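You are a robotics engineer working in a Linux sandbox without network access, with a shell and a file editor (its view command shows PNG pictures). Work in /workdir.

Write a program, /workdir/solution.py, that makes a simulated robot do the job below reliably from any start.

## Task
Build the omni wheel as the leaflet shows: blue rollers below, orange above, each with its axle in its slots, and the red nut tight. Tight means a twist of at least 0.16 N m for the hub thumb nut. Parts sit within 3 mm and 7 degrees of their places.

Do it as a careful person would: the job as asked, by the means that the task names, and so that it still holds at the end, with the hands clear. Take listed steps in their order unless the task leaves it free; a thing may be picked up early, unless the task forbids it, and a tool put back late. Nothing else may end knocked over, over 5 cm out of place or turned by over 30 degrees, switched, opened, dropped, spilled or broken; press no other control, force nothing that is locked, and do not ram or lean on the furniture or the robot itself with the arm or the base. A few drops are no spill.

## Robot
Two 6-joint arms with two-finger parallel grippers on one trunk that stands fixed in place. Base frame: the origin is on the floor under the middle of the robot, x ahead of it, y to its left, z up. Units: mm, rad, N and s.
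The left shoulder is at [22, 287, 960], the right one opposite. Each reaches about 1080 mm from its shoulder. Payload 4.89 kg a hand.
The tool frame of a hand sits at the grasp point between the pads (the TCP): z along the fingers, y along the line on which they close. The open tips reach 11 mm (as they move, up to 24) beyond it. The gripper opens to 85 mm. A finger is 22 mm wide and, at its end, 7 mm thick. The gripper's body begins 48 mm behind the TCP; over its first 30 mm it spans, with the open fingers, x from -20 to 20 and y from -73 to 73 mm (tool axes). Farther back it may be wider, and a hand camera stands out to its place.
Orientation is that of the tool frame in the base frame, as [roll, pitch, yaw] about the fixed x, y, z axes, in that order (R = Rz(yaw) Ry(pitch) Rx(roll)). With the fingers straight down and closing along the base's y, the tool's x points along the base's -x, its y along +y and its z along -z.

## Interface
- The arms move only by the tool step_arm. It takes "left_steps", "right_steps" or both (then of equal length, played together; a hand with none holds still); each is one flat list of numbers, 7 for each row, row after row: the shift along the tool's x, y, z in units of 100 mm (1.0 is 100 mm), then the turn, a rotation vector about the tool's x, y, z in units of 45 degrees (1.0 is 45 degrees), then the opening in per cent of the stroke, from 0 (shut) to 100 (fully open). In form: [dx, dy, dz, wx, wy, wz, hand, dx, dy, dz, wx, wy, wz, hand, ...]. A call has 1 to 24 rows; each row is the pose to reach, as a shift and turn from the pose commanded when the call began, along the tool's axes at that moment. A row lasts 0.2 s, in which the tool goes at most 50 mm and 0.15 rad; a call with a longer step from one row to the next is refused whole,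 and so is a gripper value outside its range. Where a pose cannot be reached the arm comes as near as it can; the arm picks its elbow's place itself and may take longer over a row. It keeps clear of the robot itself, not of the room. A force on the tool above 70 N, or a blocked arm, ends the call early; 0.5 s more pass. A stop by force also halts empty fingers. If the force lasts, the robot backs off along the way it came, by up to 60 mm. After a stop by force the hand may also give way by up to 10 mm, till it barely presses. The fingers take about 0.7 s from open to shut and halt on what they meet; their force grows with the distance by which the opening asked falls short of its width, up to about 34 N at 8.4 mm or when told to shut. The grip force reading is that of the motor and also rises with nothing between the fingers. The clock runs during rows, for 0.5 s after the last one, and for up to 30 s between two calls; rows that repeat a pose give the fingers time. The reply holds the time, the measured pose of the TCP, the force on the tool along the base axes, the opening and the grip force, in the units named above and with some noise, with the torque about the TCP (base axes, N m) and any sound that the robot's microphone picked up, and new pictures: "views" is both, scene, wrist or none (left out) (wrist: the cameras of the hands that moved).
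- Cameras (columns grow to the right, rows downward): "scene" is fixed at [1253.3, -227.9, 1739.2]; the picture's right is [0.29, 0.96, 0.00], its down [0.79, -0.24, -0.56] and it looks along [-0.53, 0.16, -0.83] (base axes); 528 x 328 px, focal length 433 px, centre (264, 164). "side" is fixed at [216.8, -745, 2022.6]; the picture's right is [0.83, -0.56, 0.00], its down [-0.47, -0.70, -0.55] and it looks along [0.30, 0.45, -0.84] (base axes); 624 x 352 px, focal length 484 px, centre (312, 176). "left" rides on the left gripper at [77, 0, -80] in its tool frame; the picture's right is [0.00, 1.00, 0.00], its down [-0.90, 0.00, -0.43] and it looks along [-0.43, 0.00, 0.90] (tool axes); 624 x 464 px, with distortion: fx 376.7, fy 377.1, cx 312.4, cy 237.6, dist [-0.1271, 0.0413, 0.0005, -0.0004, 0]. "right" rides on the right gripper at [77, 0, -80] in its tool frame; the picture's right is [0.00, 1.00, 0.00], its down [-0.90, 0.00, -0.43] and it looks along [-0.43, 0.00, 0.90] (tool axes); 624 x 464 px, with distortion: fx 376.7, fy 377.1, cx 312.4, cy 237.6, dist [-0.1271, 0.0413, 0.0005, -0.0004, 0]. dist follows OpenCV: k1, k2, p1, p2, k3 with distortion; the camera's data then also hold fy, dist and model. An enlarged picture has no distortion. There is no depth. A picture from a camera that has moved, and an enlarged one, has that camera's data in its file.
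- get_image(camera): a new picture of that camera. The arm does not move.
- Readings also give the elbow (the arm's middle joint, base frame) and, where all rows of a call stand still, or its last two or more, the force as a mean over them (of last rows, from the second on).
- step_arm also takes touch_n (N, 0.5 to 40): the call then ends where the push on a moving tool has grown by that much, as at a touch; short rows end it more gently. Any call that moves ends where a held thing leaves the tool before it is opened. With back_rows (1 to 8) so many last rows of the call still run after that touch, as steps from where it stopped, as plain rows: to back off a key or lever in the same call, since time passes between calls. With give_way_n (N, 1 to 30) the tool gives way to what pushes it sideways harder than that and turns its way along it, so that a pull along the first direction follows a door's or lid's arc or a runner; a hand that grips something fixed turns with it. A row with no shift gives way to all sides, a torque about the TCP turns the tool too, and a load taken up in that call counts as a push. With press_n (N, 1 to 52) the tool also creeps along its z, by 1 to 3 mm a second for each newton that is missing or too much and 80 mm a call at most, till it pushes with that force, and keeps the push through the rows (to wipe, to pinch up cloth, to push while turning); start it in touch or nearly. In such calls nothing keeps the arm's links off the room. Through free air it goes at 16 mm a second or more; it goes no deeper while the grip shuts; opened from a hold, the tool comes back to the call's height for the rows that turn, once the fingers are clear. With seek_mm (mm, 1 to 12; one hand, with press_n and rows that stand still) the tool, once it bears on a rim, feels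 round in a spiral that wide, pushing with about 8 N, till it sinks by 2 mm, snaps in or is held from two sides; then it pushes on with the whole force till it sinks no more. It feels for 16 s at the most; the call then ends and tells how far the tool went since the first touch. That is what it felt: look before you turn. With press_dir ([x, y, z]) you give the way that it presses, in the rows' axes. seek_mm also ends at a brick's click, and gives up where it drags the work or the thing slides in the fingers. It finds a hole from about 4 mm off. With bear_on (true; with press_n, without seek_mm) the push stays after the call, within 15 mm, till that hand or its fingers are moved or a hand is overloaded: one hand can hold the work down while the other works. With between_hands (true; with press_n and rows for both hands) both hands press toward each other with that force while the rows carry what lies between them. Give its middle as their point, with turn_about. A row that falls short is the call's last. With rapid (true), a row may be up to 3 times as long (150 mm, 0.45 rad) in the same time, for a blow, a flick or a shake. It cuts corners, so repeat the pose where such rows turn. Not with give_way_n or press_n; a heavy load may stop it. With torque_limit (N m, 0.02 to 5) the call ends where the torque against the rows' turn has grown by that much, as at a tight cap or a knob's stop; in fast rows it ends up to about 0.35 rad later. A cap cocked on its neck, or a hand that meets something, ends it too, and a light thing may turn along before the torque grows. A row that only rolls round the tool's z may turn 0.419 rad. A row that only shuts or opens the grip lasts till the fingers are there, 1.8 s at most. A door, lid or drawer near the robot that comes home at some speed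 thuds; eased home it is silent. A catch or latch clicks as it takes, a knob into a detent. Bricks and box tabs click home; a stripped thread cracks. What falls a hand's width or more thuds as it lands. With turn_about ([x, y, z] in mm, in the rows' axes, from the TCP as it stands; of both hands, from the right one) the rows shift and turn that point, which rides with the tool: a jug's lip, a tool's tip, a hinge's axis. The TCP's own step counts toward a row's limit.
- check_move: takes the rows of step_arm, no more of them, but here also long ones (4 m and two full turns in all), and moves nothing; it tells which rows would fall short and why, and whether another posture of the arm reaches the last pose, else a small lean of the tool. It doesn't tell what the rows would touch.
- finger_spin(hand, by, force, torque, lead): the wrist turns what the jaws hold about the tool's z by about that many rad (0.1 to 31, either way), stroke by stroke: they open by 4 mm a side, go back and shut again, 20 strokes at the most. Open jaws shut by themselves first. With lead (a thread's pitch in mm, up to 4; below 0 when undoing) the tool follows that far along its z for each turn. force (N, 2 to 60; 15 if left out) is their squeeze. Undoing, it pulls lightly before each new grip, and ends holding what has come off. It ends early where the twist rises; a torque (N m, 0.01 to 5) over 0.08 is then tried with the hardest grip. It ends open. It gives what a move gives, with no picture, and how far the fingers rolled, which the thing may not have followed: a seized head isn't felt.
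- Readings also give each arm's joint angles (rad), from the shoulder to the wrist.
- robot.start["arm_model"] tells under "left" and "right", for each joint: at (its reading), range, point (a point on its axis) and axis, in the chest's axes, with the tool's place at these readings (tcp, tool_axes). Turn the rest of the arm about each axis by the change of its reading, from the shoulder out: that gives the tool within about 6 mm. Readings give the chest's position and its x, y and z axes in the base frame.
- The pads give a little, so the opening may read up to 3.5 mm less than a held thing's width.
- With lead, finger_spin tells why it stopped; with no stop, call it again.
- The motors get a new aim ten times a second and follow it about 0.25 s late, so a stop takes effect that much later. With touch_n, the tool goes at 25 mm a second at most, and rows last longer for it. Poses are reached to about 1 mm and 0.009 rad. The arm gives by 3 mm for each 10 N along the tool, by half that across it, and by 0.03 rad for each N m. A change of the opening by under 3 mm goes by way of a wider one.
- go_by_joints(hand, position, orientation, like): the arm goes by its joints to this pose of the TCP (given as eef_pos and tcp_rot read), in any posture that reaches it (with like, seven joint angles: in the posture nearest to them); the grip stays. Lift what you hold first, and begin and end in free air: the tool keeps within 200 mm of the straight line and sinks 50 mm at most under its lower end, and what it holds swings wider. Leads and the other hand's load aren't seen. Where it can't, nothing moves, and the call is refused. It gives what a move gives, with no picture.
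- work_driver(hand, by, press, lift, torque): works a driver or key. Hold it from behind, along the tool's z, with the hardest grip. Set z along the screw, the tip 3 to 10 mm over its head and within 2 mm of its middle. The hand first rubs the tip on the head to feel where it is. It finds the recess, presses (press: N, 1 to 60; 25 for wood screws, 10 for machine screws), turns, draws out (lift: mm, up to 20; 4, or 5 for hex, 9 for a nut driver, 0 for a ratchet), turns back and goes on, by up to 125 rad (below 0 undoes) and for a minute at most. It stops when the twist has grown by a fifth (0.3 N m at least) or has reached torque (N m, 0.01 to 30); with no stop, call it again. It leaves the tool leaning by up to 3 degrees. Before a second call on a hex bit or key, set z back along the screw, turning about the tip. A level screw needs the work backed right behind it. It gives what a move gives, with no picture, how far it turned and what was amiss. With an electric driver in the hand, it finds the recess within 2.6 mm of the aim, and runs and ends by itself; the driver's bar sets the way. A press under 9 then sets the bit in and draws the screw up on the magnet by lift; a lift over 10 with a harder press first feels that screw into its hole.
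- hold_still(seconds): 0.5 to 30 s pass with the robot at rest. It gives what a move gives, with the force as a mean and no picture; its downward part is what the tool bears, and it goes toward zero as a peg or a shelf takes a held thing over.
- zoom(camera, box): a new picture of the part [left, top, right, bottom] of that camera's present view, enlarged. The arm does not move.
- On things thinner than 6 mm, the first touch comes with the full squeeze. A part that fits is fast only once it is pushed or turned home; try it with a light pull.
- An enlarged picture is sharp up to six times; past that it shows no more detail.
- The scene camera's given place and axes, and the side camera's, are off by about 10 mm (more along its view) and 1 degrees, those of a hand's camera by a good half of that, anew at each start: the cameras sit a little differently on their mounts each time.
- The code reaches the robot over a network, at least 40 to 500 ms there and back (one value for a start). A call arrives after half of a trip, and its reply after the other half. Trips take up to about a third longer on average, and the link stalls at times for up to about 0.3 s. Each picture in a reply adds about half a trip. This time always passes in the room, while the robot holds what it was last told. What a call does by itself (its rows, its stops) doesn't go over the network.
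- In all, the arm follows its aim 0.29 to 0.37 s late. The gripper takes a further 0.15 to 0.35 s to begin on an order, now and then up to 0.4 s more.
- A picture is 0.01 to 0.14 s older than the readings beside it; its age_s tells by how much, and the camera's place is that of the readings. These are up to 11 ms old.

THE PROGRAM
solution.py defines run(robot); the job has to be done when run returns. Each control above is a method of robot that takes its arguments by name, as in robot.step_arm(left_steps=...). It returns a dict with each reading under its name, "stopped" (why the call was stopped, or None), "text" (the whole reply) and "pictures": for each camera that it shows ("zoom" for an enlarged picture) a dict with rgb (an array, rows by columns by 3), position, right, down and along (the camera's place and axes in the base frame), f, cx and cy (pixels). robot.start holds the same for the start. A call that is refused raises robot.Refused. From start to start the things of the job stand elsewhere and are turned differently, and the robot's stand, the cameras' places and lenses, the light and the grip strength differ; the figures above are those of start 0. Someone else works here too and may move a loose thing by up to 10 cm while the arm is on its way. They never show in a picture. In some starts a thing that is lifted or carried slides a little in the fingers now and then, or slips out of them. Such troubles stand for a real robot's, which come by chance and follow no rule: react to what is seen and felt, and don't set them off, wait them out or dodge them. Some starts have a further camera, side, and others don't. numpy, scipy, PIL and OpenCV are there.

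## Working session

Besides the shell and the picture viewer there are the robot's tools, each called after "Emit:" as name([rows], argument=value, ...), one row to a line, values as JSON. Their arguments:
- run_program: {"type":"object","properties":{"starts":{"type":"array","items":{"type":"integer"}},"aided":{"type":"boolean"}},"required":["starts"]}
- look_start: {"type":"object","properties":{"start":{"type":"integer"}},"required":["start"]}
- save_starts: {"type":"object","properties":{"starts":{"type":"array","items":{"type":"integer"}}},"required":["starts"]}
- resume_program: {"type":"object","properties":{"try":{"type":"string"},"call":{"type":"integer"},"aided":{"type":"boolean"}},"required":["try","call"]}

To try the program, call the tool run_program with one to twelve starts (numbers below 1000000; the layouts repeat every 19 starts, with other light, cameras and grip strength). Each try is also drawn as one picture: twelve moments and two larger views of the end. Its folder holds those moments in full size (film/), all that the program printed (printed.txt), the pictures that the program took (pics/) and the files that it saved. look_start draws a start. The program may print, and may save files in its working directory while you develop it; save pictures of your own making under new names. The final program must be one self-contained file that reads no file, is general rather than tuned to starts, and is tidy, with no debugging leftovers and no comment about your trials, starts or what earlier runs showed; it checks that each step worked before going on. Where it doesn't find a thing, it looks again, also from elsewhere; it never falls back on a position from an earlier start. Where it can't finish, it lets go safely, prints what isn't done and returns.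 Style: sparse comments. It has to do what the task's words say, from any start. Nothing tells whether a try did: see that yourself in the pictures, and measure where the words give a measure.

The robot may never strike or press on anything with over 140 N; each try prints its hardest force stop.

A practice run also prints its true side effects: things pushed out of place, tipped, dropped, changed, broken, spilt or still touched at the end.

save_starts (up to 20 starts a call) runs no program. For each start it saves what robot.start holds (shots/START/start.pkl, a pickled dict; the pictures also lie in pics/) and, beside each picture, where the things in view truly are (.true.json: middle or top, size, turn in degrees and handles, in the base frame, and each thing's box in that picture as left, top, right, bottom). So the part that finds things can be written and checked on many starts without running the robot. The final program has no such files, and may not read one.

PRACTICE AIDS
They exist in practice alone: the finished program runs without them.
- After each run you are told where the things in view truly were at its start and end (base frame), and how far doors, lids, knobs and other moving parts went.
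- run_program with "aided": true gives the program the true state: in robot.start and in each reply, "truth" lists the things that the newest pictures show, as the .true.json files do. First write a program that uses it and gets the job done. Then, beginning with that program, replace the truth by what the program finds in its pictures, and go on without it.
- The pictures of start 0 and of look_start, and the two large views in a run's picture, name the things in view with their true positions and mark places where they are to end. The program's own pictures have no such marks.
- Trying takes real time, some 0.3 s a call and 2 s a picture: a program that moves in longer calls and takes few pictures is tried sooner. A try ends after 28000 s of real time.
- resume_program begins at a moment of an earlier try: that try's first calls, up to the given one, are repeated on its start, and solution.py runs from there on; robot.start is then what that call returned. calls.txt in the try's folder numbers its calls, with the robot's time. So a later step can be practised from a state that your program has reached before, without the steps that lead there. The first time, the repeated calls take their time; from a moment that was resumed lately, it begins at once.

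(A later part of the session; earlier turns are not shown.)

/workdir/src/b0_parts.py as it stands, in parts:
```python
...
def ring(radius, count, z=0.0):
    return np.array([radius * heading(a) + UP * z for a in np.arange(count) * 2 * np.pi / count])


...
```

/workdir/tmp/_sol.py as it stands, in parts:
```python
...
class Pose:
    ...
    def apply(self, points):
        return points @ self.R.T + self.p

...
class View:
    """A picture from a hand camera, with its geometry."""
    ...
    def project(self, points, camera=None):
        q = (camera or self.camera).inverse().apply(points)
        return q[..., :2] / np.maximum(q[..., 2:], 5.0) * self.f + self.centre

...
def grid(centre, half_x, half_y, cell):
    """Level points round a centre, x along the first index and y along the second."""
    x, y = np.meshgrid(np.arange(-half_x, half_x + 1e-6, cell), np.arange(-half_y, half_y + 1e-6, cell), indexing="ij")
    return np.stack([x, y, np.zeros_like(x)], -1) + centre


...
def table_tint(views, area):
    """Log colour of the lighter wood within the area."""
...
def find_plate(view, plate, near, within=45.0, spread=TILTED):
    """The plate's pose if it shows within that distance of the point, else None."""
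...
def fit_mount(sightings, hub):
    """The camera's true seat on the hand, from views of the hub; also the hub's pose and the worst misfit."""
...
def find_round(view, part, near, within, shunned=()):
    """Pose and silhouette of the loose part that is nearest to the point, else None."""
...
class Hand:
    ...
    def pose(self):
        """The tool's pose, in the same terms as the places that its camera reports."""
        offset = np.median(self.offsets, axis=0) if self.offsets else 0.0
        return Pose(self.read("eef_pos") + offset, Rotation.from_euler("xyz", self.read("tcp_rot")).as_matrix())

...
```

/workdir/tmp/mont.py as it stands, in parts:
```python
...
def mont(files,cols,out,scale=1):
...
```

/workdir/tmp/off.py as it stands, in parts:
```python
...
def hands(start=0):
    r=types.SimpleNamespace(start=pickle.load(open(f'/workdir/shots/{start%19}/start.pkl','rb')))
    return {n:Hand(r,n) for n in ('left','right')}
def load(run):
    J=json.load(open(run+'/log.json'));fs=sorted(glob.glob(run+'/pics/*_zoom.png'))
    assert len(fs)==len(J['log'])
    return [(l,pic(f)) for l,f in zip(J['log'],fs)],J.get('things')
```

```bash
cd /workdir; cat src/b_view.py; cat src/b_vision.py
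```

```text
class View:
    """A picture from a hand camera, with its geometry."""

    def __init__(self, picture, hand, gap):
        self.hand, self.gap = hand, gap
        self.rgb = np.asarray(picture["rgb"], np.float32)
        self.f, self.centre = picture["f"], np.array([picture["cx"], picture["cy"]])
        axes = np.array([picture["right"], picture["down"], picture["along"]]).T
        self.given = Pose(np.array(picture["position"], float), Rotation.from_matrix(axes).as_matrix())
        self.tool = self.given @ Pose(CAMERA_AT, CAMERA_AXES).inverse()
        self.camera = self.given.nudged(hand.mount)
        self.free = self.clear_of_fingers()

    def project(self, points, camera=None):
        q = (camera or self.camera).inverse().apply(points)
        return q[..., :2] / np.maximum(q[..., 2:], 5.0) * self.f + self.centre

    def rays(self, pixels, camera=None):
        flat = (pixels - self.centre) / self.f
        return unit(np.concatenate([flat, np.ones_like(flat[..., :1])], -1)) @ (camera or self.camera).R.T

    def on_plane(self, pixels, plane, camera=None):
        """Where the pixels' rays meet the xy plane of a pose, in that pose's own axes."""
        camera = camera or self.camera
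        eye, rays = plane.inverse().apply(camera.p), self.rays(pixels, camera) @ plane.R
        return eye + rays * (-eye[2] / np.minimum(rays[..., 2:], -1e-3))

    def on_level(self, pixels, z):
        return self.on_plane(pixels, Pose(UP * z, np.eye(3))) + UP * z

    def scale(self, point):
        """Pixels to the mm at a point."""
        return self.f / np.linalg.norm(point - self.camera.p)

    def clear_of_fingers(self):
        free = np.ones(self.rgb.shape[:2], np.uint8)
        inner, tip = self.gap / 2, tip_reach(self.gap)
        slack = 0.7 if self.hand.calibrated else 9.0
        pieces = (
            [(11, inner, inner + 7.5, tip), (11, inner, inner + 7.5, tip - 38)],
            [(8, inner + 7, inner + 11, tip - 3), (8, inner + 7, inner + 17, tip - 38)],
            [(14, inner + 1, inner + 24, tip - 40), (20, inner + 1, inner + 32, tip - 50),
             (20, 5, 70, tip - 95)],
        )
        for side in (-1, 1):
            for piece in pieces:
                corners = [(sx * (x + slack), side * y, z + dz) for x, y0, y1, z in piece for sx in (-1, 1)
                           for y in (y0 - slack, y1 + slack) for dz in (-slack, slack)]
                pixels = self.project(self.tool.apply(np.array(corners)))
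                cv2.fillConvexPoly(free, cv2.convexHull(np.int32(pixels.clip(-5000, 5000))), 0)
        return free

    def sample(self, image, pixels):
        """The image at the pixels (rows x columns x 2); NaN outside it and on the fingers."""
        pixels = pixels.astype(np.float32)
        values = cv2.remap(np.asarray(image, np.float32), pixels, None, cv2.INTER_LINEAR,
                           borderMode=cv2.BORDER_REPLICATE)
        values[cv2.remap(self.free, pixels, None, cv2.INTER_NEAREST) == 0] = np.nan
        return values

    def tones(self, rgb=None):
        """Log brightness, red over green and green over blue, all zero on the bare table."""
        r, g, b = np.moveaxis(np.log((self.rgb if rgb is None else rgb) + 8) - self.hand.tint, -1, 0)
        return np.stack([(r + g + b) / 3, r - g, g - b], -1)


def grid(centre, half_x, half_y, cell):
    """Level points round a centre, x along the first index and y along the second."""
    x, y = np.meshgrid(np.arange(-half_x, half_x + 1e-6, cell), np.arange(-half_y, half_y + 1e-6, cell), indexing="ij")
    return np.stack([x, y, np.zeros_like(x)], -1) + centre


def is_wood(tones):
    return (np.abs(tones[..., 1] - 0.04) < 0.12) & (np.abs(tones[..., 2] - 0.02) < 0.12)


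def is_bare_table(tones):
    return (tones[..., 0] > -0.24) & (np.abs(tones[..., 1]) < 0.06) & (np.abs(tones[..., 2]) < 0.09)


def table_tint(views, area):
    """Log colour of the lighter wood within the area."""
    colours = np.concatenate([v.sample(v.rgb, v.project(area)).reshape(-1, 3) for v in views])
    colours = np.log(colours[np.isfinite(colours[:, 0])] + 8)
    warmth = colours[:, 0] - colours[:, 2]
    wood = colours[np.abs(warmth - np.median(warmth)) < 0.15]
    return np.median(wood[wood.mean(1) >= np.median(wood.mean(1))], axis=0)


def solve(residuals, start, spread, loose):
    """Robust least squares with a prior of the given spread round zero."""
    count = len(residuals(start))
    weight = np.sqrt(40.0 / max(count, 40))

    def cost(x):
        r = residuals(x) / loose
        return np.r_[weight * np.sign(r) * np.sqrt(np.log1p(r * r)), x / spread]

    fit = least_squares(cost, start, x_scale=spread, diff_step=None, max_nfev=25, ftol=1e-4)
    return fit.x


def plate_edges(view, plate, pose, reach):
    """For each outline point: the nearest edge's pixel, its strength, and whether the point is in view."""
    offsets = np.arange(-reach - 0.8, reach + 0.81, 0.1)
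    pixels = view.project(pose.apply(plate.points[:, None] + plate.normals[:, None] * offsets[:, None]))
    rgb = view.sample(view.rgb, pixels)
    seen = np.isfinite(rgb).all((1, 2))
    face = view.sample(view.rgb, view.project(pose.apply(plate.face))[None])[0]
    face = face[np.isfinite(face[:, 0])]
    if len(face) < 3:
        return pixels[:, 0], np.zeros(len(pixels)), seen & False
    face = np.median(face, axis=0)
    rgb = np.nan_to_num(rgb)
    blur = max(1.5, 8.0 / view.scale(pose.p))
    slope = gaussian_filter1d(rgb, blur, axis=1, order=1) * blur / (face.mean() + 8)
    strength = np.hypot(slope.mean(-1), 2 * (slope[..., 0] - slope[..., 2]))
    inner = view.tones(np.roll(rgb, 7, axis=1)) - view.tones(face)
    likeness = np.exp(-(inner[..., 0] / 0.5) ** 2 - ((inner[..., 1] + inner[..., 2]) / 0.2) ** 2)
    peak = (strength >= np.roll(strength, 1, 1)) & (strength >= np.roll(strength, -1, 1))
    score = np.sqrt(strength) * likeness * peak * (np.abs(offsets) <= reach) * np.exp(-0.5 * (offsets / reach) ** 2)
    rows, best = np.arange(len(score)), score.argmax(1)
    return pixels[rows, best], score[rows, best] * seen, seen


def edge_errors(view, plate, pose, pixels, chosen, camera=None):
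    camera = camera or view.camera
    eye, rays = pose.inverse().apply(camera.p), view.rays(pixels[chosen], camera) @ pose.R
    points = plate.points[chosen]
    hits = eye + rays * ((points[:, 2] - eye[2]) / rays[:, 2])[:, None]
    return ((hits - points) * plate.normals[chosen]).sum(1)


LEVEL = np.array([20, 20, 10, 1e-3, 1e-3, 0.3])
TILTED = np.array([20, 20, 10, 0.1, 0.1, 0.3])


def fit_plate(view, plate, start, spread=LEVEL, reaches=(3.0, 2.0, 1.2, 0.7)):
    """The plate's pose near `start`, and the share of its visible outline that fits."""
    x = np.zeros(6)
    for reach in reaches:
        pixels, score, seen = plate_edges(view, plate, start.nudged(x), reach)
        chosen = score > 0.08
        if chosen.sum() < 50:
            return start, 0.0
        x = solve(lambda x: edge_errors(view, plate, start.nudged(x), pixels, chosen), x, spread, reach / 5)
    pose = start.nudged(x)
    pixels, score, seen = plate_edges(view, plate, pose, 1.5)
    errors = edge_errors(view, plate, pose, pixels, score > 0.08)
    return pose, (np.abs(errors) < 0.35).sum() / max(seen.sum(), 150)


def spot_plates(view, plate, centre, half_x, half_y, cell=2.0):
    """Rough poses of what looks like the plate at the centre's height, with scores, best first."""
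    points = grid(centre, half_x + 76, half_y + 76, cell)
    tones = view.sample(view.tones(), view.project(points))
    seen = np.isfinite(tones[..., 0])
    inside = np.where(seen, plate.shows(tones), 0.35).astype(np.float32)
    outside = np.where(seen, plate.shows(tones) | HUB.shows(tones), 0.35).astype(np.float32)
    shape = grid(np.zeros(3), 76, 76, cell)
    radius, middle = np.linalg.norm(shape, axis=-1), len(shape) // 2
    yaws = [0.0] if plate.black else np.arange(0, FIFTH, FIFTH / 18)
    scores = []
    for yaw in yaws:
        body = np.float32(radius < 61)
        if not plate.black:
            corners = (plate.outline @ turn(UP * yaw).T)[:, 1::-1] / cell + middle
            body = cv2.fillPoly(body * 0, [np.int32(corners * 16)], 1.0, shift=4)
        rest = np.float32((radius < 72) & (body == 0))
        scores.append(cv2.matchTemplate(inside, body / body.sum(), cv2.TM_CCORR)
                      - cv2.matchTemplate(outside, rest / rest.sum(), cv2.TM_CCORR))
    best, which = np.max(scores, axis=0), np.argmax(scores, axis=0)
    found = []
    while best.max() > 0.3:
        i, j = np.unravel_index(best.argmax(), best.shape)
        found.append((float(best[i, j]), Pose(points[i + middle, j + middle], turn(UP * yaws[which[i, j]]))))
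        cv2.circle(best, (int(j), int(i)), int(80 / cell), 0, -1)
    return found


def hole_depth(view, pose):
    """How much darker than the face the middle of a grey plate is: the cover has a hole there, the hub a post."""
    light = view.tones()[..., 0]
    middle = view.sample(light, view.project(grid(pose.p + UP * COVER.boss_height, 10, 10, 1.0)))
    face = view.sample(light, view.project(pose.apply(COVER.face))[None])
    if np.isnan(middle).any() or np.isnan(face).all():
        return np.nan
    return np.nanmedian(face) - np.percentile(middle, 12)


def find_plate(view, plate, near, within=45.0, spread=TILTED):
    """The plate's pose if it shows within that distance of the point, else None."""
    fits = []
    for _, rough in spot_plates(view, plate, near, within, within, 1.0 if within < 60 else 2.0)[:2]:
        starts = [rough]
        if plate.black:
            starts = [rough.nudged(np.r_[0, 0, 0, 0, 0, yaw]) for yaw in np.arange(0, FIFTH, FIFTH / 18)]
            starts = sorted(starts, key=lambda s: -plate_edges(view, plate, s, 3.0)[1].sum())[:3]
        for start in starts:
            for rise in (0.0, -7.0, 7.0):
                sight = start.p - view.camera.p
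                fits.append(fit_plate(view, plate, start.shifted(sight * rise / sight[2]), spread, (4, 3, 2, 1.2, 0.7)))
                if fits[-1][1] > 0.72:
                    break
            if fits[-1][1] > 0.72:
                break
    if not plate.black:
        fits = [f for f in fits if not (hole_depth(view, f[0]) > 0.8 if plate is HUB else hole_depth(view, f[0]) < 0.5)]
    pose, quality = max(fits, key=lambda f: f[1], default=(None, 0.0))
    return pose if quality > 0.5 else None


def fit_mount(sightings, hub):
    """The camera's true seat on the hand, from views of the hub; also the hub's pose and the worst misfit."""
    edges = []
    for view, pose in sightings:
        pixels, score, _ = plate_edges(view, HUB, pose, 0.7)
        edges.append((view, pixels, score > 0.08))

    def errors(x):
        return [edge_errors(v, HUB, hub.nudged(x[6:]), pixels, chosen, v.given.nudged(x[:6])) for v, pixels, chosen in edges]

    spread = np.r_[[30.0] * 3, [0.05] * 3, [100.0] * 3, 0.1, 0.1, 0.5]
    x = np.zeros(12)
    for loose in (5.0, 0.25):
        x = solve(lambda x: np.concatenate(errors(x)), x, spread, loose)
    return x[:6], hub.nudged(x[6:]), max(np.median(np.abs(e)) for e in errors(x))


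def blobs(view, part, z):
    """Patches of the part's colour that are large enough: (place at height z, area in mm^2, mask)."""
    mask = np.uint8(part.shows(view.tones())) & view.free
    mask = cv2.morphologyEx(mask, cv2.MORPH_OPEN, np.ones((3, 3), np.uint8))
    count, labels, stats, centres = cv2.connectedComponentsWithStats(mask)
    found = []
    for k in range(1, count):
        place = view.on_level(centres[k], z)
        cosine = unit(place - view.camera.p) @ view.camera.axis
        area = stats[k, cv2.CC_STAT_AREA] * cosine ** 3 / view.scale(place) ** 2
        if area > 120 and stats[k, cv2.CC_STAT_AREA] > 25:
            found.append((place, area, np.uint8(labels == k)))
    return found


def lies_on_wood(view, mask):
    rim = (cv2.dilate(mask, np.ones((15, 15), np.uint8)) > cv2.dilate(mask, np.ones((5, 5), np.uint8))) & (view.free > 0)
    return rim.any() and is_wood(view.tones()[rim]).mean() > 0.4


def silhouette(view, mask):
    """Rays that graze a coloured patch, where its rim is not cut by the fingers or the picture's edge."""
    contour = max(cv2.findContours(mask, cv2.RETR_EXTERNAL, cv2.CHAIN_APPROX_NONE)[0], key=len)
    smooth = gaussian_filter1d(contour[:, 0].astype(float), 3, axis=0, mode="wrap")
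    along = unit(np.roll(smooth, -2, 0) - np.roll(smooth, 2, 0) + 1e-9)
    every = max(1, len(smooth) // 160)
    offsets = np.arange(-7, 7.01, 0.2)
    pixels = (smooth[:, None] + np.c_[-along[:, 1], along[:, 0]][:, None] * offsets[:, None])[::every]
    rgb = view.sample(view.rgb, pixels)
    seen = np.isfinite(rgb[:, 15:-15]).all((1, 2))
    slope = np.linalg.norm(gaussian_filter1d(np.nan_to_num(rgb), 4, axis=1, order=1), axis=-1)
    slope *= np.isfinite(gaussian_filter1d(rgb[..., 0], 4, axis=1, truncate=2.5)) * (np.abs(offsets) < 3.5)
    return view.rays(pixels[np.arange(len(pixels)), slope.argmax(1)][seen])


def fit_round(part, sightings, start, spread):
    """The pose near `start` that fits silhouettes [(view, rays)], and the share of the rays that agree."""
    def misses(x):
        return np.concatenate([part.miss(start.nudged(np.r_[x, 0]), v.camera.p, rays) for v, rays in sightings])

    if sum(len(rays) for _, rays in sightings) < 25:
        return start, 0.0
    x = np.zeros(5)
    for loose in (2.0, 0.6, 0.2):
        x = solve(misses, x, np.array(spread), loose)
    return start.nudged(np.r_[x, 0]), float((np.abs(misses(x)) < 0.35).mean())


def lying(place, yaw):
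    """Pose of a round part on its side, with its axis along `yaw` and its x axis up."""
    return Pose(place, np.c_[UP, heading(yaw - np.pi / 2), heading(yaw)])


def find_round(view, part, near, within, shunned=()):
    """Pose and silhouette of the loose part that is nearest to the point, else None."""
    patches = [b for b in blobs(view, part, near[2]) if apart(b[0], near) < within and b[1] > 250]
    patches = [b for b in patches if all(apart(b[0], other) > 12 for other in shunned)]
    for place, _, mask in sorted(patches, key=lambda b: apart(b[0], near)):
        sighting = (view, silhouette(view, mask))
        starts = [(lying(place, yaw), (8, 20, 20, 1.0, 0.25)) for yaw in np.arange(3) * np.pi / 3]
        if part is NUT:
            starts.insert(0, (Pose(place, np.eye(3)), (20, 20, 8, 0.25, 0.25)))
        best = (None, 0.0)
        for start, spread in starts:
            best = max(best, fit_round(part, [sighting], start, spread), key=lambda f: f[1])
            if best[1] > 0.85:
                break
        if best[1] > 0.55:
            return best[0], sighting
    return None
```

```bash
cd /workdir; cat src/c_hand.py; cat src/x_collect.py; cat tmp/off.py; cat tmp/t2.py; cat tmp/mont.py; nproc; free -g
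```

```text
class Hand:
    """One arm with its gripper and camera."""

    def __init__(self, robot, name):
        self.robot, self.name = robot, name
        self.reply = robot.start
        self.lens = robot.start["pictures"][name]
        model = robot.start["arm_model"][name]
        self.base = np.add(robot.start["chest position"], model["point"][0])
        self.side = np.sign(self.base[1])
        self.mount = np.zeros(6)
        self.calibrated = False
        self.offsets = []
        self.tint = np.zeros(3)
        self.opening = 85.0

    def read(self, what):
        return np.array(self.reply[f"{self.name}_{what}"], float)

    @property
    def gap(self):
        return float(self.read("finger_gap"))

    @property
    def pose(self):
        """The tool's pose, in the same terms as the places that its camera reports."""
        offset = np.median(self.offsets, axis=0) if self.offsets else 0.0
        return Pose(self.read("eef_pos") + offset, Rotation.from_euler("xyz", self.read("tcp_rot")).as_matrix())

    def toward(self, point):
        return bearing(point - self.base)

    def reaches(self, pose):
        wrist = pose.p - HAND_LENGTH * pose.axis - self.base
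        radius = np.hypot(wrist[0], wrist[1])
        if radius < 250:
            return False
        ahead = heading(bearing(wrist) + self.side * np.arcsin(ARM_SIDESTEP / radius))
        across = np.cross(UP, ahead)
        end = wrist - WRIST_LINK * unit(np.cross(pose.axis, across))
        return np.hypot(end @ ahead, end[2]) <= ARM_SPAN

    def leaned(self, pose, about, rise=0.0, most=0.6):
        """The pose leant towards the shoulder, about a point, as little as the reach needs."""
        hinge = heading(self.toward(about) - np.pi / 2)
        for lean in np.arange(0.0, most, 0.02):
            tried = pose.turned(hinge * lean, about)
            if self.reaches(tried) and self.reaches(tried.shifted(UP * rise)):
                return tried
        return None

    def within_reach(self, pose):
        """The pose, drawn in towards the shoulder if it lies too far out."""
        for _ in range(100):
            if self.reaches(pose):
                break
            pose = pose.shifted(-5 * heading(self.toward(pose.p)))
        return pose

    def send(self, rows, **options):
        """Plays rows of (shift, turn) along the tool's axes; returns why it stopped early, if it did."""
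        percent = float(np.clip((self.opening + 0.6) / 0.872, 0, 100)) if self.opening > 0 else 0.0
        if self.opening >= 85:
            percent = 100.0
        steps = [float(v) for row in rows for v in (*row[:3] / 100, *row[3:] / (np.pi / 4), percent)]
        self.reply = self.robot.step_arm(**{self.name + "_steps": steps}, **options)
        return self.reply["stopped"]

    def move(self, *stops, step=45.0, **options):
        """Goes through the poses on straight lines; returns why it stopped early, if it did."""
        path = [self.pose]
        for stop in stops:
            start = path[-1]
            # The wrist cannot roll past the direction that points back at the shoulder.
            rolls = [wrap(s.yaw - self.toward(s.p) - np.pi) for s in (start, stop)]
            roll = UP * (rolls[1] - rolls[0] + self.toward(stop.p) - self.toward(start.p))
            tilt = Rotation.from_matrix(stop.R @ (turn(roll) @ start.R).T).as_rotvec()
            swing = np.linalg.norm(roll) + np.linalg.norm(tilt)
            count = int(max(np.linalg.norm(stop.p - start.p) / step, swing / 0.135)) + 1
            for f in np.arange(1, count + 1) / count:
                path.append(Pose(start.p + f * (stop.p - start.p), turn(f * tilt) @ turn(f * roll) @ start.R))
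        if "touch_n" not in options:
            path.append(path[-1])
        while len(path) > 1:
            origin, rows = path[0].inverse(), []
            for pose in path[1:25]:
                local = origin @ pose
                rotation = Rotation.from_matrix(local.R).as_rotvec()
                if np.linalg.norm(rotation) > 3.0:
                    break
                rows.append(np.r_[local.p, rotation])
            stopped = self.send(rows, **options)
            if stopped:
                return stopped
            path = path[len(rows):]
        return None

    def grip(self, opening):
        self.opening = opening
        self.send([np.zeros(6)] * 2)
        return self.gap

    def viewpoint(self, target, distance, yaw, aim=0.3, pitch=0.0):
        """A reachable pose that shows the target `aim` off the tool's axis."""
        R = pointing_down(yaw) @ turn([0, -pitch, 0])
        sight = R @ np.array([-np.sin(aim), 0, np.cos(aim)])
        pose = Pose(target - distance * sight - R @ CAMERA_AT, R)
        return self.leaned(pose, target, most=0.9) or self.within_reach(pose)

    def look(self, centre=None, radius=0.0):
        """A picture of the whole view, or enlarged round a ball of that radius."""
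        height, width = self.lens["rgb"].shape[:2]
        box = np.array([0.0, 0.0, width, height])
        if centre is not None:
            camera = (self.pose @ Pose(CAMERA_AT, CAMERA_AXES)).nudged(self.mount)
            q = camera.inverse().apply(centre)
            xy = q[:2] / max(q[2], 30.0)
            xy *= 1 + self.lens["dist"][0] * min(xy @ xy, 1.0)
            share = np.clip(2.1 * radius * self.lens["f"] / max(q[2], 30.0) / height, 1 / 6, 1)
            half = box[2:] * share / 2
            middle = np.clip(xy * self.lens["f"] + (self.lens["cx"], self.lens["cy"]), half, box[2:] - half)
            box = np.r_[middle - half, middle + half]
        picture = self.robot.zoom(camera=self.name, box=[int(round(v)) for v in box])["pictures"]["zoom"]
        view = View(picture, self, self.gap)
        self.offsets.append(view.tool.p - self.read("eef_pos"))
        return view


def run(robot):
    import json
    L, R = Hand(robot, 'left'), Hand(robot, 'right')
    T = list(robot.start['truth']) if isinstance(robot.start['truth'], list) else robot.start['truth']['things']
    things = []
    for t in T:
        if not any(t['name'] == u['name'] and t['centre'] == u['centre'] for u in things): things.append(t)
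    log = []
    def look(h, tag, *a):
        v = h.look(*a); log.append(dict(tag=tag, hand=h.name, gap=h.gap, pos=v.given.p.tolist(), eef=h.read('eef_pos').tolist()))
    for h in (L, R):
        for x, y in ((560, 290), (770, 290)):
            h.move(Pose(np.array([x, y*h.side, 1130.]), pointing_down(0) @ turn([0, -0.12, 0])))
            look(h, 'survey')
    R.move(Pose(np.array([520, -430, 1000.]), pointing_down(0)))
    get = lambda n: [np.array(t['centre']) for t in things if t['name'] == n]
    hub = get('hub plate')[0]; hub[2] = 755
    for h in (L, R):
        a = h.toward(hub)
        for yaw, dist, aim, pitch in ((-1.3, 240, .3, 0), (0, 300, .445, .4), (0, 230, .2, 0), (1.3, 240, .3, 0)):
            h.move(h.viewpoint(hub, dist, a+yaw, aim, pitch)); look(h, 'hub', hub, 85)
        for n in (['black spoke plate'] if h is L else ['cover plate', 'hub thumb nut']):
            for c in get(n):
                h.move(h.viewpoint(c, 250 if 'plate' in n else 190, h.toward(c))); look(h, n, c, 90 if 'plate' in n else 45)
        n = 'blue roller' if h is L else 'orange roller'
        c = max(get(n), key=lambda c: c[1]*h.side*.2+c[2]*10)
        h.move(h.viewpoint(c, 190, h.toward(c))); look(h, n, c, 45)
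        if h is L: L.move(Pose(np.array([520, 430, 1000.]), pointing_down(0)))
    json.dump(dict(log=log, things=things), open('log.json', 'w'))
import json,glob,pickle,sys,os,types
import numpy as np,cv2
sys.path.insert(0,'/workdir/tmp')
from mont import mont
np.set_printoptions(suppress=True,linewidth=200,precision=2)
S=types.ModuleType('sol');sys.modules['sol']=S
src=''.join(open(f).read() for f in sorted(glob.glob('/workdir/src/[a-w]_*.py')))
open('/workdir/tmp/_sol.py','w').write(src)
exec(compile(src,'/workdir/tmp/_sol.py','exec'),S.__dict__)
globals().update({k:v for k,v in S.__dict__.items() if not k.startswith('__')})
def pic(f):
    d=json.load(open(f[:-4]+'.json'));d['rgb']=cv2.imread(f)[...,::-1];return d
def hands(start=0):
    r=types.SimpleNamespace(start=pickle.load(open(f'/workdir/shots/{start%19}/start.pkl','rb')))
    return {n:Hand(r,n) for n in ('left','right')}
def load(run):
    J=json.load(open(run+'/log.json'));fs=sorted(glob.glob(run+'/pics/*_zoom.png'))
    assert len(fs)==len(J['log'])
    return [(l,pic(f)) for l,f in zip(J['log'],fs)],J.get('things')
from off import *
import time
for run in sorted(glob.glob('runs/005*')):
    L,T=load(run);H=hands();print(run)
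    tr=lambda n:[np.array(t['centre'],float) for t in T if t['name']==n]
    for n,h in H.items():
        t0=time.time()
        V=[View(p,h,l['gap']) for l,p in L if l['hand']==n and l['tag']=='survey']
        h.tint=table_tint(V,grid(np.array([800,0,740.]),150,500,8))
        for v in V:
            print('  ',n,'grey',[(round(s,2),*p.p[:2].round().tolist(),round(float(hole_depth(v,p)),2)) for s,p in spot_plates(v,HUB,np.array([780,0,756.]),320,680)],'black',[(round(s,2),*p.p[:2].round().tolist()) for s,p in spot_plates(v,SPOKE,np.array([780,0,765.]),320,680)],
              [(part.name[0],[(int(min(apart(b[0],c) for c in tr(part.name if part is not NUT else 'hub thumb nut'))),int(b[1])) for b in blobs(v,part,754) if lies_on_wood(v,b[2])]) for part in (BLUE,ORANGE,NUT)])
        hub=tr('hub plate')[0];hub[2]=755
        V=[View(p,h,l['gap']) for l,p in L if l['hand']==n and l['tag']=='hub']
        Sg=[(v,find_plate(v,HUB,hub)) for v in V]
        q=[round(fit_plate(v,HUB,p,TILTED,(0.7,))[1],2) if p else None for v,p in Sg]
        Sg=[s for s in Sg if s[1]]
        h.mount,hp,worst=fit_mount(Sg,Sg[0][1]);h.calibrated=True
        print('   mount',h.mount*[1,1,1,1000,1000,1000],hp.p,hp.axis*1000,round(worst,3),q,round(time.time()-t0,1))
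        for l,p in L:
            if l['hand']!=n or l['tag'] in('hub','survey'): continue
            v=View(p,h,l['gap']);c=min(tr(l['tag']),key=lambda c:np.linalg.norm(v.project(c)-[312,230]));t0=time.time()
            if 'plate' in l['tag']:
                pl=SPOKE if 'spoke' in l['tag'] else COVER
                f=find_plate(v,pl,np.array([c[0]+10,c[1]-10,740+4+pl.thickness]))
                print('     ',l['tag'],f and (f.p-c*[1,1,0],f.axis*1000,round(fit_plate(v,pl,f,TILTED,(.7,))[1],2)),round(time.time()-t0,1))
            else:
                part={'b':BLUE,'o':ORANGE,'h':NUT}[l['tag'][0]]
                f=find_round(v,part,np.array([*c[:2],754]),30)
                print('     ',l['tag'],f and (f[0].p-c,f[0].axis,round(fit_round(part,[f[1]],f[0],[9,9,9,1,1])[1],2)),round(time.time()-t0,1))
import sys,cv2,numpy as np
def mont(files,cols,out,scale=1):
    ims=[cv2.imread(f) if isinstance(f,str) else f for f in files]
    ims=[cv2.resize(i,None,fx=scale,fy=scale,interpolation=cv2.INTER_AREA if scale<1 else cv2.INTER_CUBIC) for i in ims]
    h=max(i.shape[0] for i in ims);w=max(i.shape[1] for i in ims)
    rows=(len(ims)+cols-1)//cols
    M=np.zeros((rows*h,cols*w,3),np.uint8)
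    for k,i in enumerate(ims):
        M[k//cols*h:k//cols*h+i.shape[0],k%cols*w:k%cols*w+i.shape[1]]=i
    cv2.imwrite(out,M)
if __name__=='__main__':
    mont(sys.argv[4:],int(sys.argv[1]),sys.argv[3],float(sys.argv[2]))
2
               total        used        free      shared  buff/cache   available
Mem:               3           0           3           0           0           3
Swap:              0           0           0
```

```bash
cd /workdir; mv src/b0_parts.py src/b_parts.py; ls src; time python3 tmp/t2.py
```

```text
a_head.py
b_parts.py
b_view.py
b_vision.py
c_hand.py
x_collect.py
runs/005_start0
   left grey [(0.7, 776.0, -34.0, 0.42), (0.35, 1078.0, 136.0, 0.23), (0.31, 942.0, -232.0, -0.18)] black [(0.8, 856.0, 286.0)] [('b', [(14, 586), (13, 599)]), ('o', [(19, 308), (14, 634)]), ('t', [])]
   left grey [(0.8, 784.0, -32.0, 0.49), (0.38, 934.0, 648.0, -0.02), (0.35, 976.0, 134.0, 0.33), (0.33, 962.0, 42.0, -0.05), (0.33, 956.0, -152.0, -0.23), (0.33, 968.0, -70.0, -0.08), (0.32, 1066.0, 680.0, -0.05)] black [(0.88, 862.0, 288.0)] [('b', [(12, 664), (12, 619)]), ('o', []), ('t', [])]
   mount [  6.53   6.77   0.41  -6.45  -0.45 -11.36] [798.19 -34.26 754.9 ] [   0.62   -1.55 1000.  ] 0.043 [np.float64(1.0), np.float64(0.92), np.float64(0.99), np.float64(1.0)] 2.3
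      black spoke plate (array([ -0.15,  -0.16, 772.06]), array([   1.93,   -0.72, 1000.  ]), np.float64(0.96)) 0.4
      blue roller (array([ 0.04, -0.39, -0.91]), array([ 0.94, -0.3 ,  0.17]), 0.99) 0.7
   right grey [(0.83, 836.0, -268.0, 1.37), (0.48, 798.0, -42.0, nan), (0.39, 970.0, -234.0, 0.07), (0.37, 1050.0, -244.0, 0.5), (0.34, 998.0, -152.0, 0.1)] black [] [('b', [(2, 613), (8, 515), (6, 569), (10, 624)]), ('o', [(3, 639), (5, 644), (8, 602), (5, 682), (4, 626)]), ('t', [(2, 624)])]
   right grey [(0.85, 802.0, -38.0, 0.55), (0.83, 838.0, -264.0, 1.95), (0.37, 982.0, -152.0, -0.26), (0.35, 982.0, -58.0, 0.05), (0.31, 980.0, 44.0, 0.12), (0.31, 1092.0, -242.0, -0.31)] black [] [('b', [(3, 574), (9, 622)]), ('o', [(3, 682), (2, 602)]), ('t', [])]
   mount [  4.78   0.31  -5.    -1.97  -0.82 -10.1 ] [799.15 -34.33 755.56] [   0.51   -2.31 1000.  ] 0.054 [np.float64(1.0), np.float64(0.93), np.float64(1.0), np.float64(1.0)] 2.3
      cover plate (array([  1.73,   0.74, 758.31]), array([  -0.79,   -0.33, 1000.  ]), np.float64(0.99)) 0.3
      hub thumb nut (array([ 3.01, -0.31, -2.71]), array([-0.2 , -0.04,  0.98]), 0.64) 3.3
      orange roller (array([ 1.68,  0.17, -0.91]), array([ 0.99, -0.1 , -0.06]), 0.93) 1.0
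runs/005_start10
   left grey [(0.55, 864.0, -234.0, nan), (0.36, 1022.0, 164.0, -0.13)] black [(0.61, 894.0, 170.0)] [('b', [(13, 586), (10, 619), (1, 604)]), ('o', [(11, 688), (11, 686), (13, 560)]), ('t', [])]
   left grey [(0.87, 848.0, -14.0, 0.47), (0.39, 1024.0, -136.0, -0.05), (0.35, 1024.0, -44.0, -0.04), (0.3, 1100.0, 162.0, 0.03)] black [(0.76, 896.0, 160.0)] [('b', [(16, 611), (14, 650), (7, 693), (13, 606)]), ('o', [(14, 718), (14, 669), (16, 639)]), ('t', [])]
   mount [ 4.28  5.   14.65 -2.49  2.45  2.27] [858.53  -3.15 755.46] [   0.89   -0.23 1000.  ] 0.021 [np.float64(1.0), np.float64(0.92), np.float64(1.0), np.float64(1.0)] 2.8
      black spoke plate (array([ -0.6 ,  -0.65, 772.6 ]), array([ -0.51,  -3.36, 999.99]), np.float64(0.96)) 0.5
      blue roller (array([-0.35,  0.15, -0.7 ]), array([0.95, 0.28, 0.13]), 1.0) 0.8
   right grey [(0.83, 864.0, -220.0, 1.35), (0.4, 1020.0, -198.0, 0.2), (0.37, 1100.0, -206.0, 0.53), (0.3, 854.0, -676.0, 0.27)] black [(0.54, 884.0, 152.0)] [('b', [(8, 513), (3, 638)]), ('o', [(4, 634), (11, 586), (8, 631), (7, 625)]), ('t', [(6, 556)])]
   right grey [(0.83, 856.0, -10.0, 0.53), (0.83, 866.0, -220.0, 1.97), (0.34, 1022.0, -194.0, 0.29), (0.33, 1020.0, 70.0, 0.26)] black [(0.48, 904.0, 142.0)] [('b', [(7, 527), (3, 661), (6, 535)]), ('o', [(3, 630), (7, 622), (3, 640)]), ('t', [(2, 650)])]
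   mount [ 0.58  0.52 -3.1  -3.24  4.8   3.59] [859.24  -3.69 755.62] [  -0.41   -1.48 1000.  ] 0.053 [np.float64(1.0), np.float64(0.91), np.float64(1.0), np.float64(1.0)] 3.4
      cover plate (array([ -0.45,  -0.29, 757.98]), array([  -0.94,   -0.19, 1000.  ]), np.float64(0.98)) 0.4
      hub thumb nut (array([ 3.15, -0.83, -5.02]), array([-0.17, -0.14,  0.97]), 0.71) 3.2
      orange roller (array([ 1.46,  0.07, -0.24]), array([ 0.35,  0.93, -0.06]), 0.95) 1.5
runs/005_start14
   left grey [(0.76, 754.0, 90.0, 0.52), (0.34, 920.0, 220.0, 0.18)] black [(0.74, 806.0, 242.0)] [('b', [(7, 588), (8, 708), (5, 155), (10, 693), (11, 575)]), ('o', [(11, 675), (7, 686), (1, 734)]), ('t', [])]
   left grey [(0.88, 754.0, 90.0, 0.61), (0.33, 924.0, -54.0, 0.01), (0.32, 930.0, 40.0, -0.07)] black [(0.85, 808.0, 240.0)] [('b', [(12, 692), (12, 624)]), ('o', [(5, 241)]), ('t', [(8, 616)])]
   mount [-5.65  1.86  9.91 -4.35 -3.47  5.83] [760.34  85.54 755.12] [   0.06   -1.99 1000.  ] 0.054 [np.float64(0.98), np.float64(0.97), np.float64(1.0), np.float64(1.0)] 3.2
      black spoke plate (array([  0.22,   0.07, 772.13]), array([   2.59,   -1.29, 1000.  ]), np.float64(0.94)) 0.6
      blue roller (array([ 0.36,  0.17, -1.27]), array([0.24, 0.97, 0.1 ]), 0.91) 1.1
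   right grey [(0.8, 832.0, -354.0, 1.16), (0.77, 758.0, 74.0, 0.47), (0.33, 922.0, -150.0, -0.37), (0.33, 1054.0, -146.0, 0.3), (0.33, 922.0, 224.0, 0.18), (0.32, 818.0, -632.0, 0.19)] black [(0.44, 808.0, 206.0)] [('b', [(8, 539), (4, 629)]), ('o', [(6, 611), (4, 653), (9, 614), (6, 615)]), ('t', [])]
   right grey [(0.8, 834.0, -352.0, 1.83), (0.62, 764.0, 76.0, 0.47), (0.37, 932.0, 42.0, -0.14), (0.35, 930.0, -42.0, -0.37), (0.3, 952.0, -588.0, 0.16)] black [] [('b', [(4, 651)]), ('o', [(14, 330), (5, 628)]), ('t', [(10, 572)])]
   mount [-1.55  2.76 -5.98  4.1   8.89 -1.85] [761.08  85.84 754.39] [   2.25    0.13 1000.  ] 0.07 [np.float64(0.99), np.float64(0.93), np.float64(1.0), np.float64(1.0)] 3.1
      cover plate (array([ -0.18,  -0.31, 755.85]), array([   1.01, -108.11,  994.14]), np.float64(0.97)) 0.4
      hub thumb nut (array([ 3.09,  1.9 , -5.38]), array([-0.16, -0.15,  0.97]), 0.55) 3.7
      orange roller (array([ 1.79,  0.47, -1.73]), array([ 0.88,  0.47, -0.02]), 0.93) 0.8
runs/005_start15
   left grey [(0.57, 802.0, -202.0, nan), (0.45, 812.0, -2.0, nan), (0.33, 916.0, 232.0, 0.49), (0.3, 912.0, 152.0, 0.27)] black [(0.77, 834.0, 384.0)] [('b', [(7, 573), (6, 484), (7, 547), (12, 636)]), ('o', [(14, 655), (8, 611)]), ('t', [(4, 402)])]
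   left grey [(0.85, 814.0, -4.0, 0.44), (0.36, 890.0, 672.0, 0.27), (0.31, 928.0, 64.0, 0.09), (0.3, 922.0, -36.0, 0.01)] black [(0.91, 840.0, 384.0)] [('b', [(12, 138), (9, 551), (12, 655)]), ('o', [(10, 631)]), ('t', [])]
   mount [ 8.56 -0.5  -9.45  4.32  5.04  5.6 ] [810.99   2.94 754.56] [  0.83  -3.21 999.99] 0.063 [np.float64(0.99), np.float64(0.92), np.float64(1.0), np.float64(0.99)] 3.0
      black spoke plate (array([ -0.55,  -0.49, 771.26]), array([  3.85,  -1.64, 999.99]), np.float64(0.92)) 0.4
      blue roller (array([ 0.27, -0.28, -1.84]), array([ 0.18,  0.98, -0.1 ]), 0.99) 0.9
   right grey [(0.89, 792.0, -200.0, 1.11), (0.51, 802.0, -6.0, nan), (0.38, 906.0, 172.0, -0.14), (0.3, 820.0, -650.0, 0.25)] black [] [('b', [(6, 591), (10, 530), (10, 533), (11, 503)]), ('o', [(5, 645), (6, 630), (15, 639), (16, 223)]), ('t', [(7, 622)])]
   right grey [(0.89, 794.0, -200.0, 1.94), (0.86, 806.0, -6.0, 0.49), (0.37, 916.0, 72.0, -0.03), (0.36, 976.0, -122.0, 0.08), (0.34, 914.0, -8.0, -0.19), (0.31, 1076.0, 210.0, -0.0)] black [] [('b', [(8, 534)]), ('o', [(0, 479), (4, 635)]), ('t', [])]
   mount [ 0.16  5.25 -1.15  1.55  8.03  5.39] [812.11   2.98 755.26] [  4.28  -1.31 999.99] 0.152 [np.float64(1.0), np.float64(0.9), np.float64(0.99), np.float64(1.0)] 2.8
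      cover plate (array([  1.98,   1.17, 757.81]), array([  3.72,   0.44, 999.99]), np.float64(0.98)) 0.4
      hub thumb nut (array([ 2.61,  1.88, -7.7 ]), array([-0.06, -0.11,  0.99]), 0.7) 4.4
      orange roller (array([ 1.35, -0.27, -1.14]), array([0.74, 0.67, 0.1 ]), 0.89) 1.1
runs/005_start7
   left grey [] black [(0.58, 906.0, 158.0)] [('b', [(12, 470), (7, 583), (5, 646), (531, 575)]), ('o', [(7, 674), (4, 740), (13, 582), (11, 606), (540, 551), (15, 651)]), ('t', [])]
   left grey [(0.83, 918.0, -80.0, 0.5), (0.33, 990.0, 608.0, 0.28), (0.32, 1022.0, -44.0, 0.49), (0.3, 1020.0, -188.0, -0.17)] black [(0.82, 912.0, 148.0)] [('b', [(6, 610), (5, 673), (9, 582)]), ('o', [(6, 644), (4, 682), (9, 618)]), ('t', [])]
   mount [-2.17  1.65  1.47 -0.82 -6.29  0.39] [923.42 -89.91 754.65] [   0.07   -1.66 1000.  ] 0.055 [np.float64(0.98), np.float64(0.92), np.float64(0.96), np.float64(0.97)] 2.8
      black spoke plate (array([  0.41,   0.15, 771.52]), array([   0.91,   -1.96, 1000.  ]), np.float64(0.97)) 0.5
      blue roller (array([ 0.89,  0.1 , -1.02]), array([ 0.85, -0.5 ,  0.16]), 0.98) 1.0
   right grey [(0.84, 938.0, -382.0, 0.79), (0.39, 1024.0, -276.0, 0.2), (0.3, 1028.0, -186.0, -0.14)] black [(0.34, 908.0, 140.0)] [('b', [(5, 576)]), ('o', [(5, 635), (3, 266), (5, 594)]), ('t', [(3, 537)])]
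   right grey [(0.91, 930.0, -90.0, 0.48), (0.86, 938.0, -380.0, 1.68), (0.36, 1038.0, -198.0, -0.26), (0.34, 1030.0, 80.0, 0.25), (0.33, 1026.0, -278.0, 0.01)] black [(0.63, 924.0, 128.0)] [('b', [(8, 586), (9, 563), (6, 548)]), ('o', [(7, 627), (9, 590), (6, 649)]), ('t', [(6, 580)])]
   mount [ -1.24  -3.61  -7.04   2.32   4.93 -10.69] [923.   -88.62 755.71] [   1.43   -1.85 1000.  ] 0.058 [np.float64(1.0), np.float64(0.92), np.float64(0.99), np.float64(0.98)] 2.5
      cover plate (array([ -0.17,   0.37, 758.8 ]), array([  2.87,  -2.21, 999.99]), np.float64(0.99)) 0.3
      hub thumb nut (array([ 3.03,  1.01, -4.5 ]), array([-0.24,  0.02,  0.97]), 0.65) 2.5
      orange roller (array([ 0.81,  1.63, -0.26]), array([0.86, 0.49, 0.15]), 0.92) 0.7
runs/005_start8
   left grey [(0.88, 692.0, -64.0, 0.44), (0.38, 886.0, -156.0, -0.04), (0.36, 1020.0, 144.0, 0.01), (0.32, 838.0, 658.0, -0.59)] black [(0.84, 688.0, 298.0)] [('b', [(8, 671), (10, 609), (7, 538)]), ('o', [(9, 781), (6, 448)]), ('t', [(8, 567)])]
   left grey [(0.44, 694.0, -64.0, nan), (0.39, 844.0, 642.0, 0.19), (0.36, 892.0, -64.0, -0.01)] black [(0.72, 694.0, 298.0)] [('b', [(8, 618), (6, 609)]), ('o', [(9, 616)]), ('t', [(9, 595)])]
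   mount [-3.   -1.19 -4.86 10.24 -3.55  2.62] [685.87 -70.94 755.09] [   0.81    1.39 1000.  ] 0.071 [np.float64(0.99), np.float64(0.91), np.float64(0.98), np.float64(0.99)] 2.4
      black spoke plate (array([ -0.7 ,  -0.01, 771.99]), array([  2.19,   2.69, 999.99]), np.float64(0.92)) 0.4
      blue roller (array([ 0.15, -0.51, -1.15]), array([ 0.84,  0.54, -0.07]), 0.95) 1.1
   right grey [(0.86, 674.0, -84.0, 0.54), (0.78, 820.0, -368.0, 0.73), (0.35, 852.0, -234.0, 0.02), (0.33, 998.0, -242.0, -0.16), (0.32, 854.0, 112.0, 0.31), (0.31, 876.0, -152.0, -0.06)] black [] [('b', [(11, 580), (14, 578), (15, 564), (26, 480), (20, 549)]), ('o', [(12, 601), (9, 609), (10, 750), (27, 354)]), ('t', [])]
   right grey [(0.81, 826.0, -368.0, 1.81), (0.59, 682.0, -84.0, 0.56), (0.35, 1100.0, -164.0, 0.08), (0.34, 868.0, -68.0, -0.01), (0.32, 870.0, -164.0, -0.08), (0.32, 1068.0, -238.0, -0.49), (0.3, 968.0, -242.0, 0.29)] black [] [('b', [(18, 392), (21, 510), (13, 580)]), ('o', [(7, 530), (18, 572)]), ('t', [(16, 593)])]
   mount [ 4.57  7.92 -6.43 -4.06  0.45 -1.95] [686.28 -71.8  753.77] [  1.     3.91 999.99] 0.159 [np.float64(1.0), np.float64(0.93), np.float64(1.0), np.float64(1.0)] 2.6
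      cover plate (array([  0.66,  -0.15, 754.9 ]), array([ 97.3 ,   6.89, 995.23]), np.float64(0.95)) 0.3
      hub thumb nut (array([ 1.39, -0.39, -4.53]), array([-0.15, -0.07,  0.99]), 0.67) 2.7
      orange roller (array([-0.1 , -0.6 , -1.99]), array([ 0.54, -0.84, -0.07]), 0.95) 1.0
real	1m12.049s
user	1m14.173s
sys	0m1.012s
```

View /workdir/start0/pics/000_scene.png

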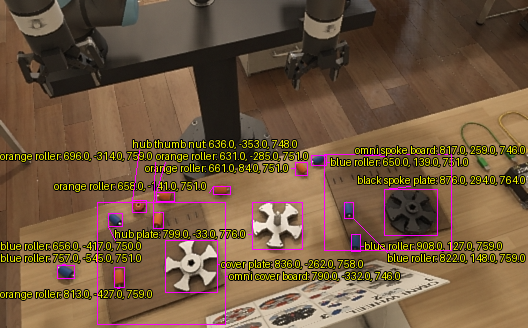

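```bash
cd /workdir; cat >> tmp/off.py <<'EOF'
def canvas(v,k=1,mask=True):
    im=np.ascontiguousarray(np.uint8(v.rgb.clip(0,255))[...,::-1])
    im=cv2.resize(im,None,fx=k,fy=k,interpolation=cv2.INTER_CUBIC)
    if mask:
        m=cv2.resize(v.free,None,fx=k,fy=k,interpolation=cv2.INTER_NEAREST)
        cv2.drawContours(im,cv2.findContours(1-m,cv2.RETR_LIST,cv2.CHAIN_APPROX_NONE)[0],-1,(0,255,255),1)
    return im
def poly(im,v,pts,k=1,col=(0,255,0),closed=True):
    p=(v.project(pts)+.5)*k-.5
    cv2.polylines(im,[np.int32(p*16)],closed,col,1,cv2.LINE_AA,4)
def draw(im,v,part,pose,k=1,col=(0,255,0)):
    if isinstance(part,Plate):
        poly(im,v,pose.apply(part.outline),k,col)
        if part.boss_radius: poly(im,v,pose.apply(ring(part.boss_radius,36,part.boss_height)),k,col)
    else:
        prof=[(15.85,8),(6,8)] if part.name=='thumb nut' else BARREL[:-1]
        P=np.concatenate([ring(r,48,s*z) for r,z in prof for s in (1,-1)])
        px=(v.project(pose.apply(P))+.5)*k-.5
        cv2.polylines(im,[cv2.convexHull(np.int32(px*16))],True,col,1,cv2.LINE_AA,4)
        if part.name=='thumb nut':
            poly(im,v,pose.apply(ring(15.85,48,8)),k,col);poly(im,v,pose.apply(ring(6,48,8)),k,col)
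        else:
            for s in (1,-1): poly(im,v,pose.apply(ring(2,16,22.5*s)),k,col)
def dots(im,v,rays,k=1,col=(255,0,255)):
    for p in (v.project(v.camera.p+rays*100)+.5)*k-.5: cv2.circle(im,tuple(np.int32(p*16)),12,col,-1,cv2.LINE_AA,4)
EOF
cat > tmp/t3.py <<'EOF'
from off import *
ims=[];C={}
for run in sorted(glob.glob('runs/005*')):
    L,T=load(run);H=hands()
    tr=lambda n:[np.array(t['centre'],float) for t in T if t['name']==n]
    for n,h in H.items():
        V=[View(p,h,l['gap']) for l,p in L if l['hand']==n and l['tag']=='survey']
        h.tint=table_tint(V,grid(np.array([800,0,740.]),150,500,8))
        hub=tr('hub plate')[0];hub[2]=755
        V=[View(p,h,l['gap']) for l,p in L if l['hand']==n and l['tag']=='hub']
        Sg=[(v,find_plate(v,HUB,hub)) for v in V]
        h.mount,hp,worst=fit_mount(Sg,Sg[0][1]);h.calibrated=True
        C[run,n]=(h.mount,h.tint,hp.p,hp.R)
        for l,p in L:
            if l['hand']!=n or l['tag'] in('hub','survey') or 'plate' in l['tag']: continue
            v=View(p,h,l['gap']);c=min(tr(l['tag']),key=lambda c:np.linalg.norm(v.project(c)-[312,230]))
            part={'b':BLUE,'o':ORANGE,'h':NUT}[l['tag'][0]]
            f=find_round(v,part,np.array([*c[:2],754]),30)
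            im=canvas(v,2);draw(im,v,part,f[0],2);dots(im,v,f[1][1],2)
            u=np.int32(v.project(f[0].p)*2)
            ims.append(im[max(0,u[1]-260):u[1]+260,max(0,u[0]-260):u[0]+260])
pickle.dump(C,open('tmp/cal005.pkl','wb'))
mont(ims[:9],3,'tmp/m1.png')
EOF
python3 tmp/t3.py
```

```text
(no output)
```

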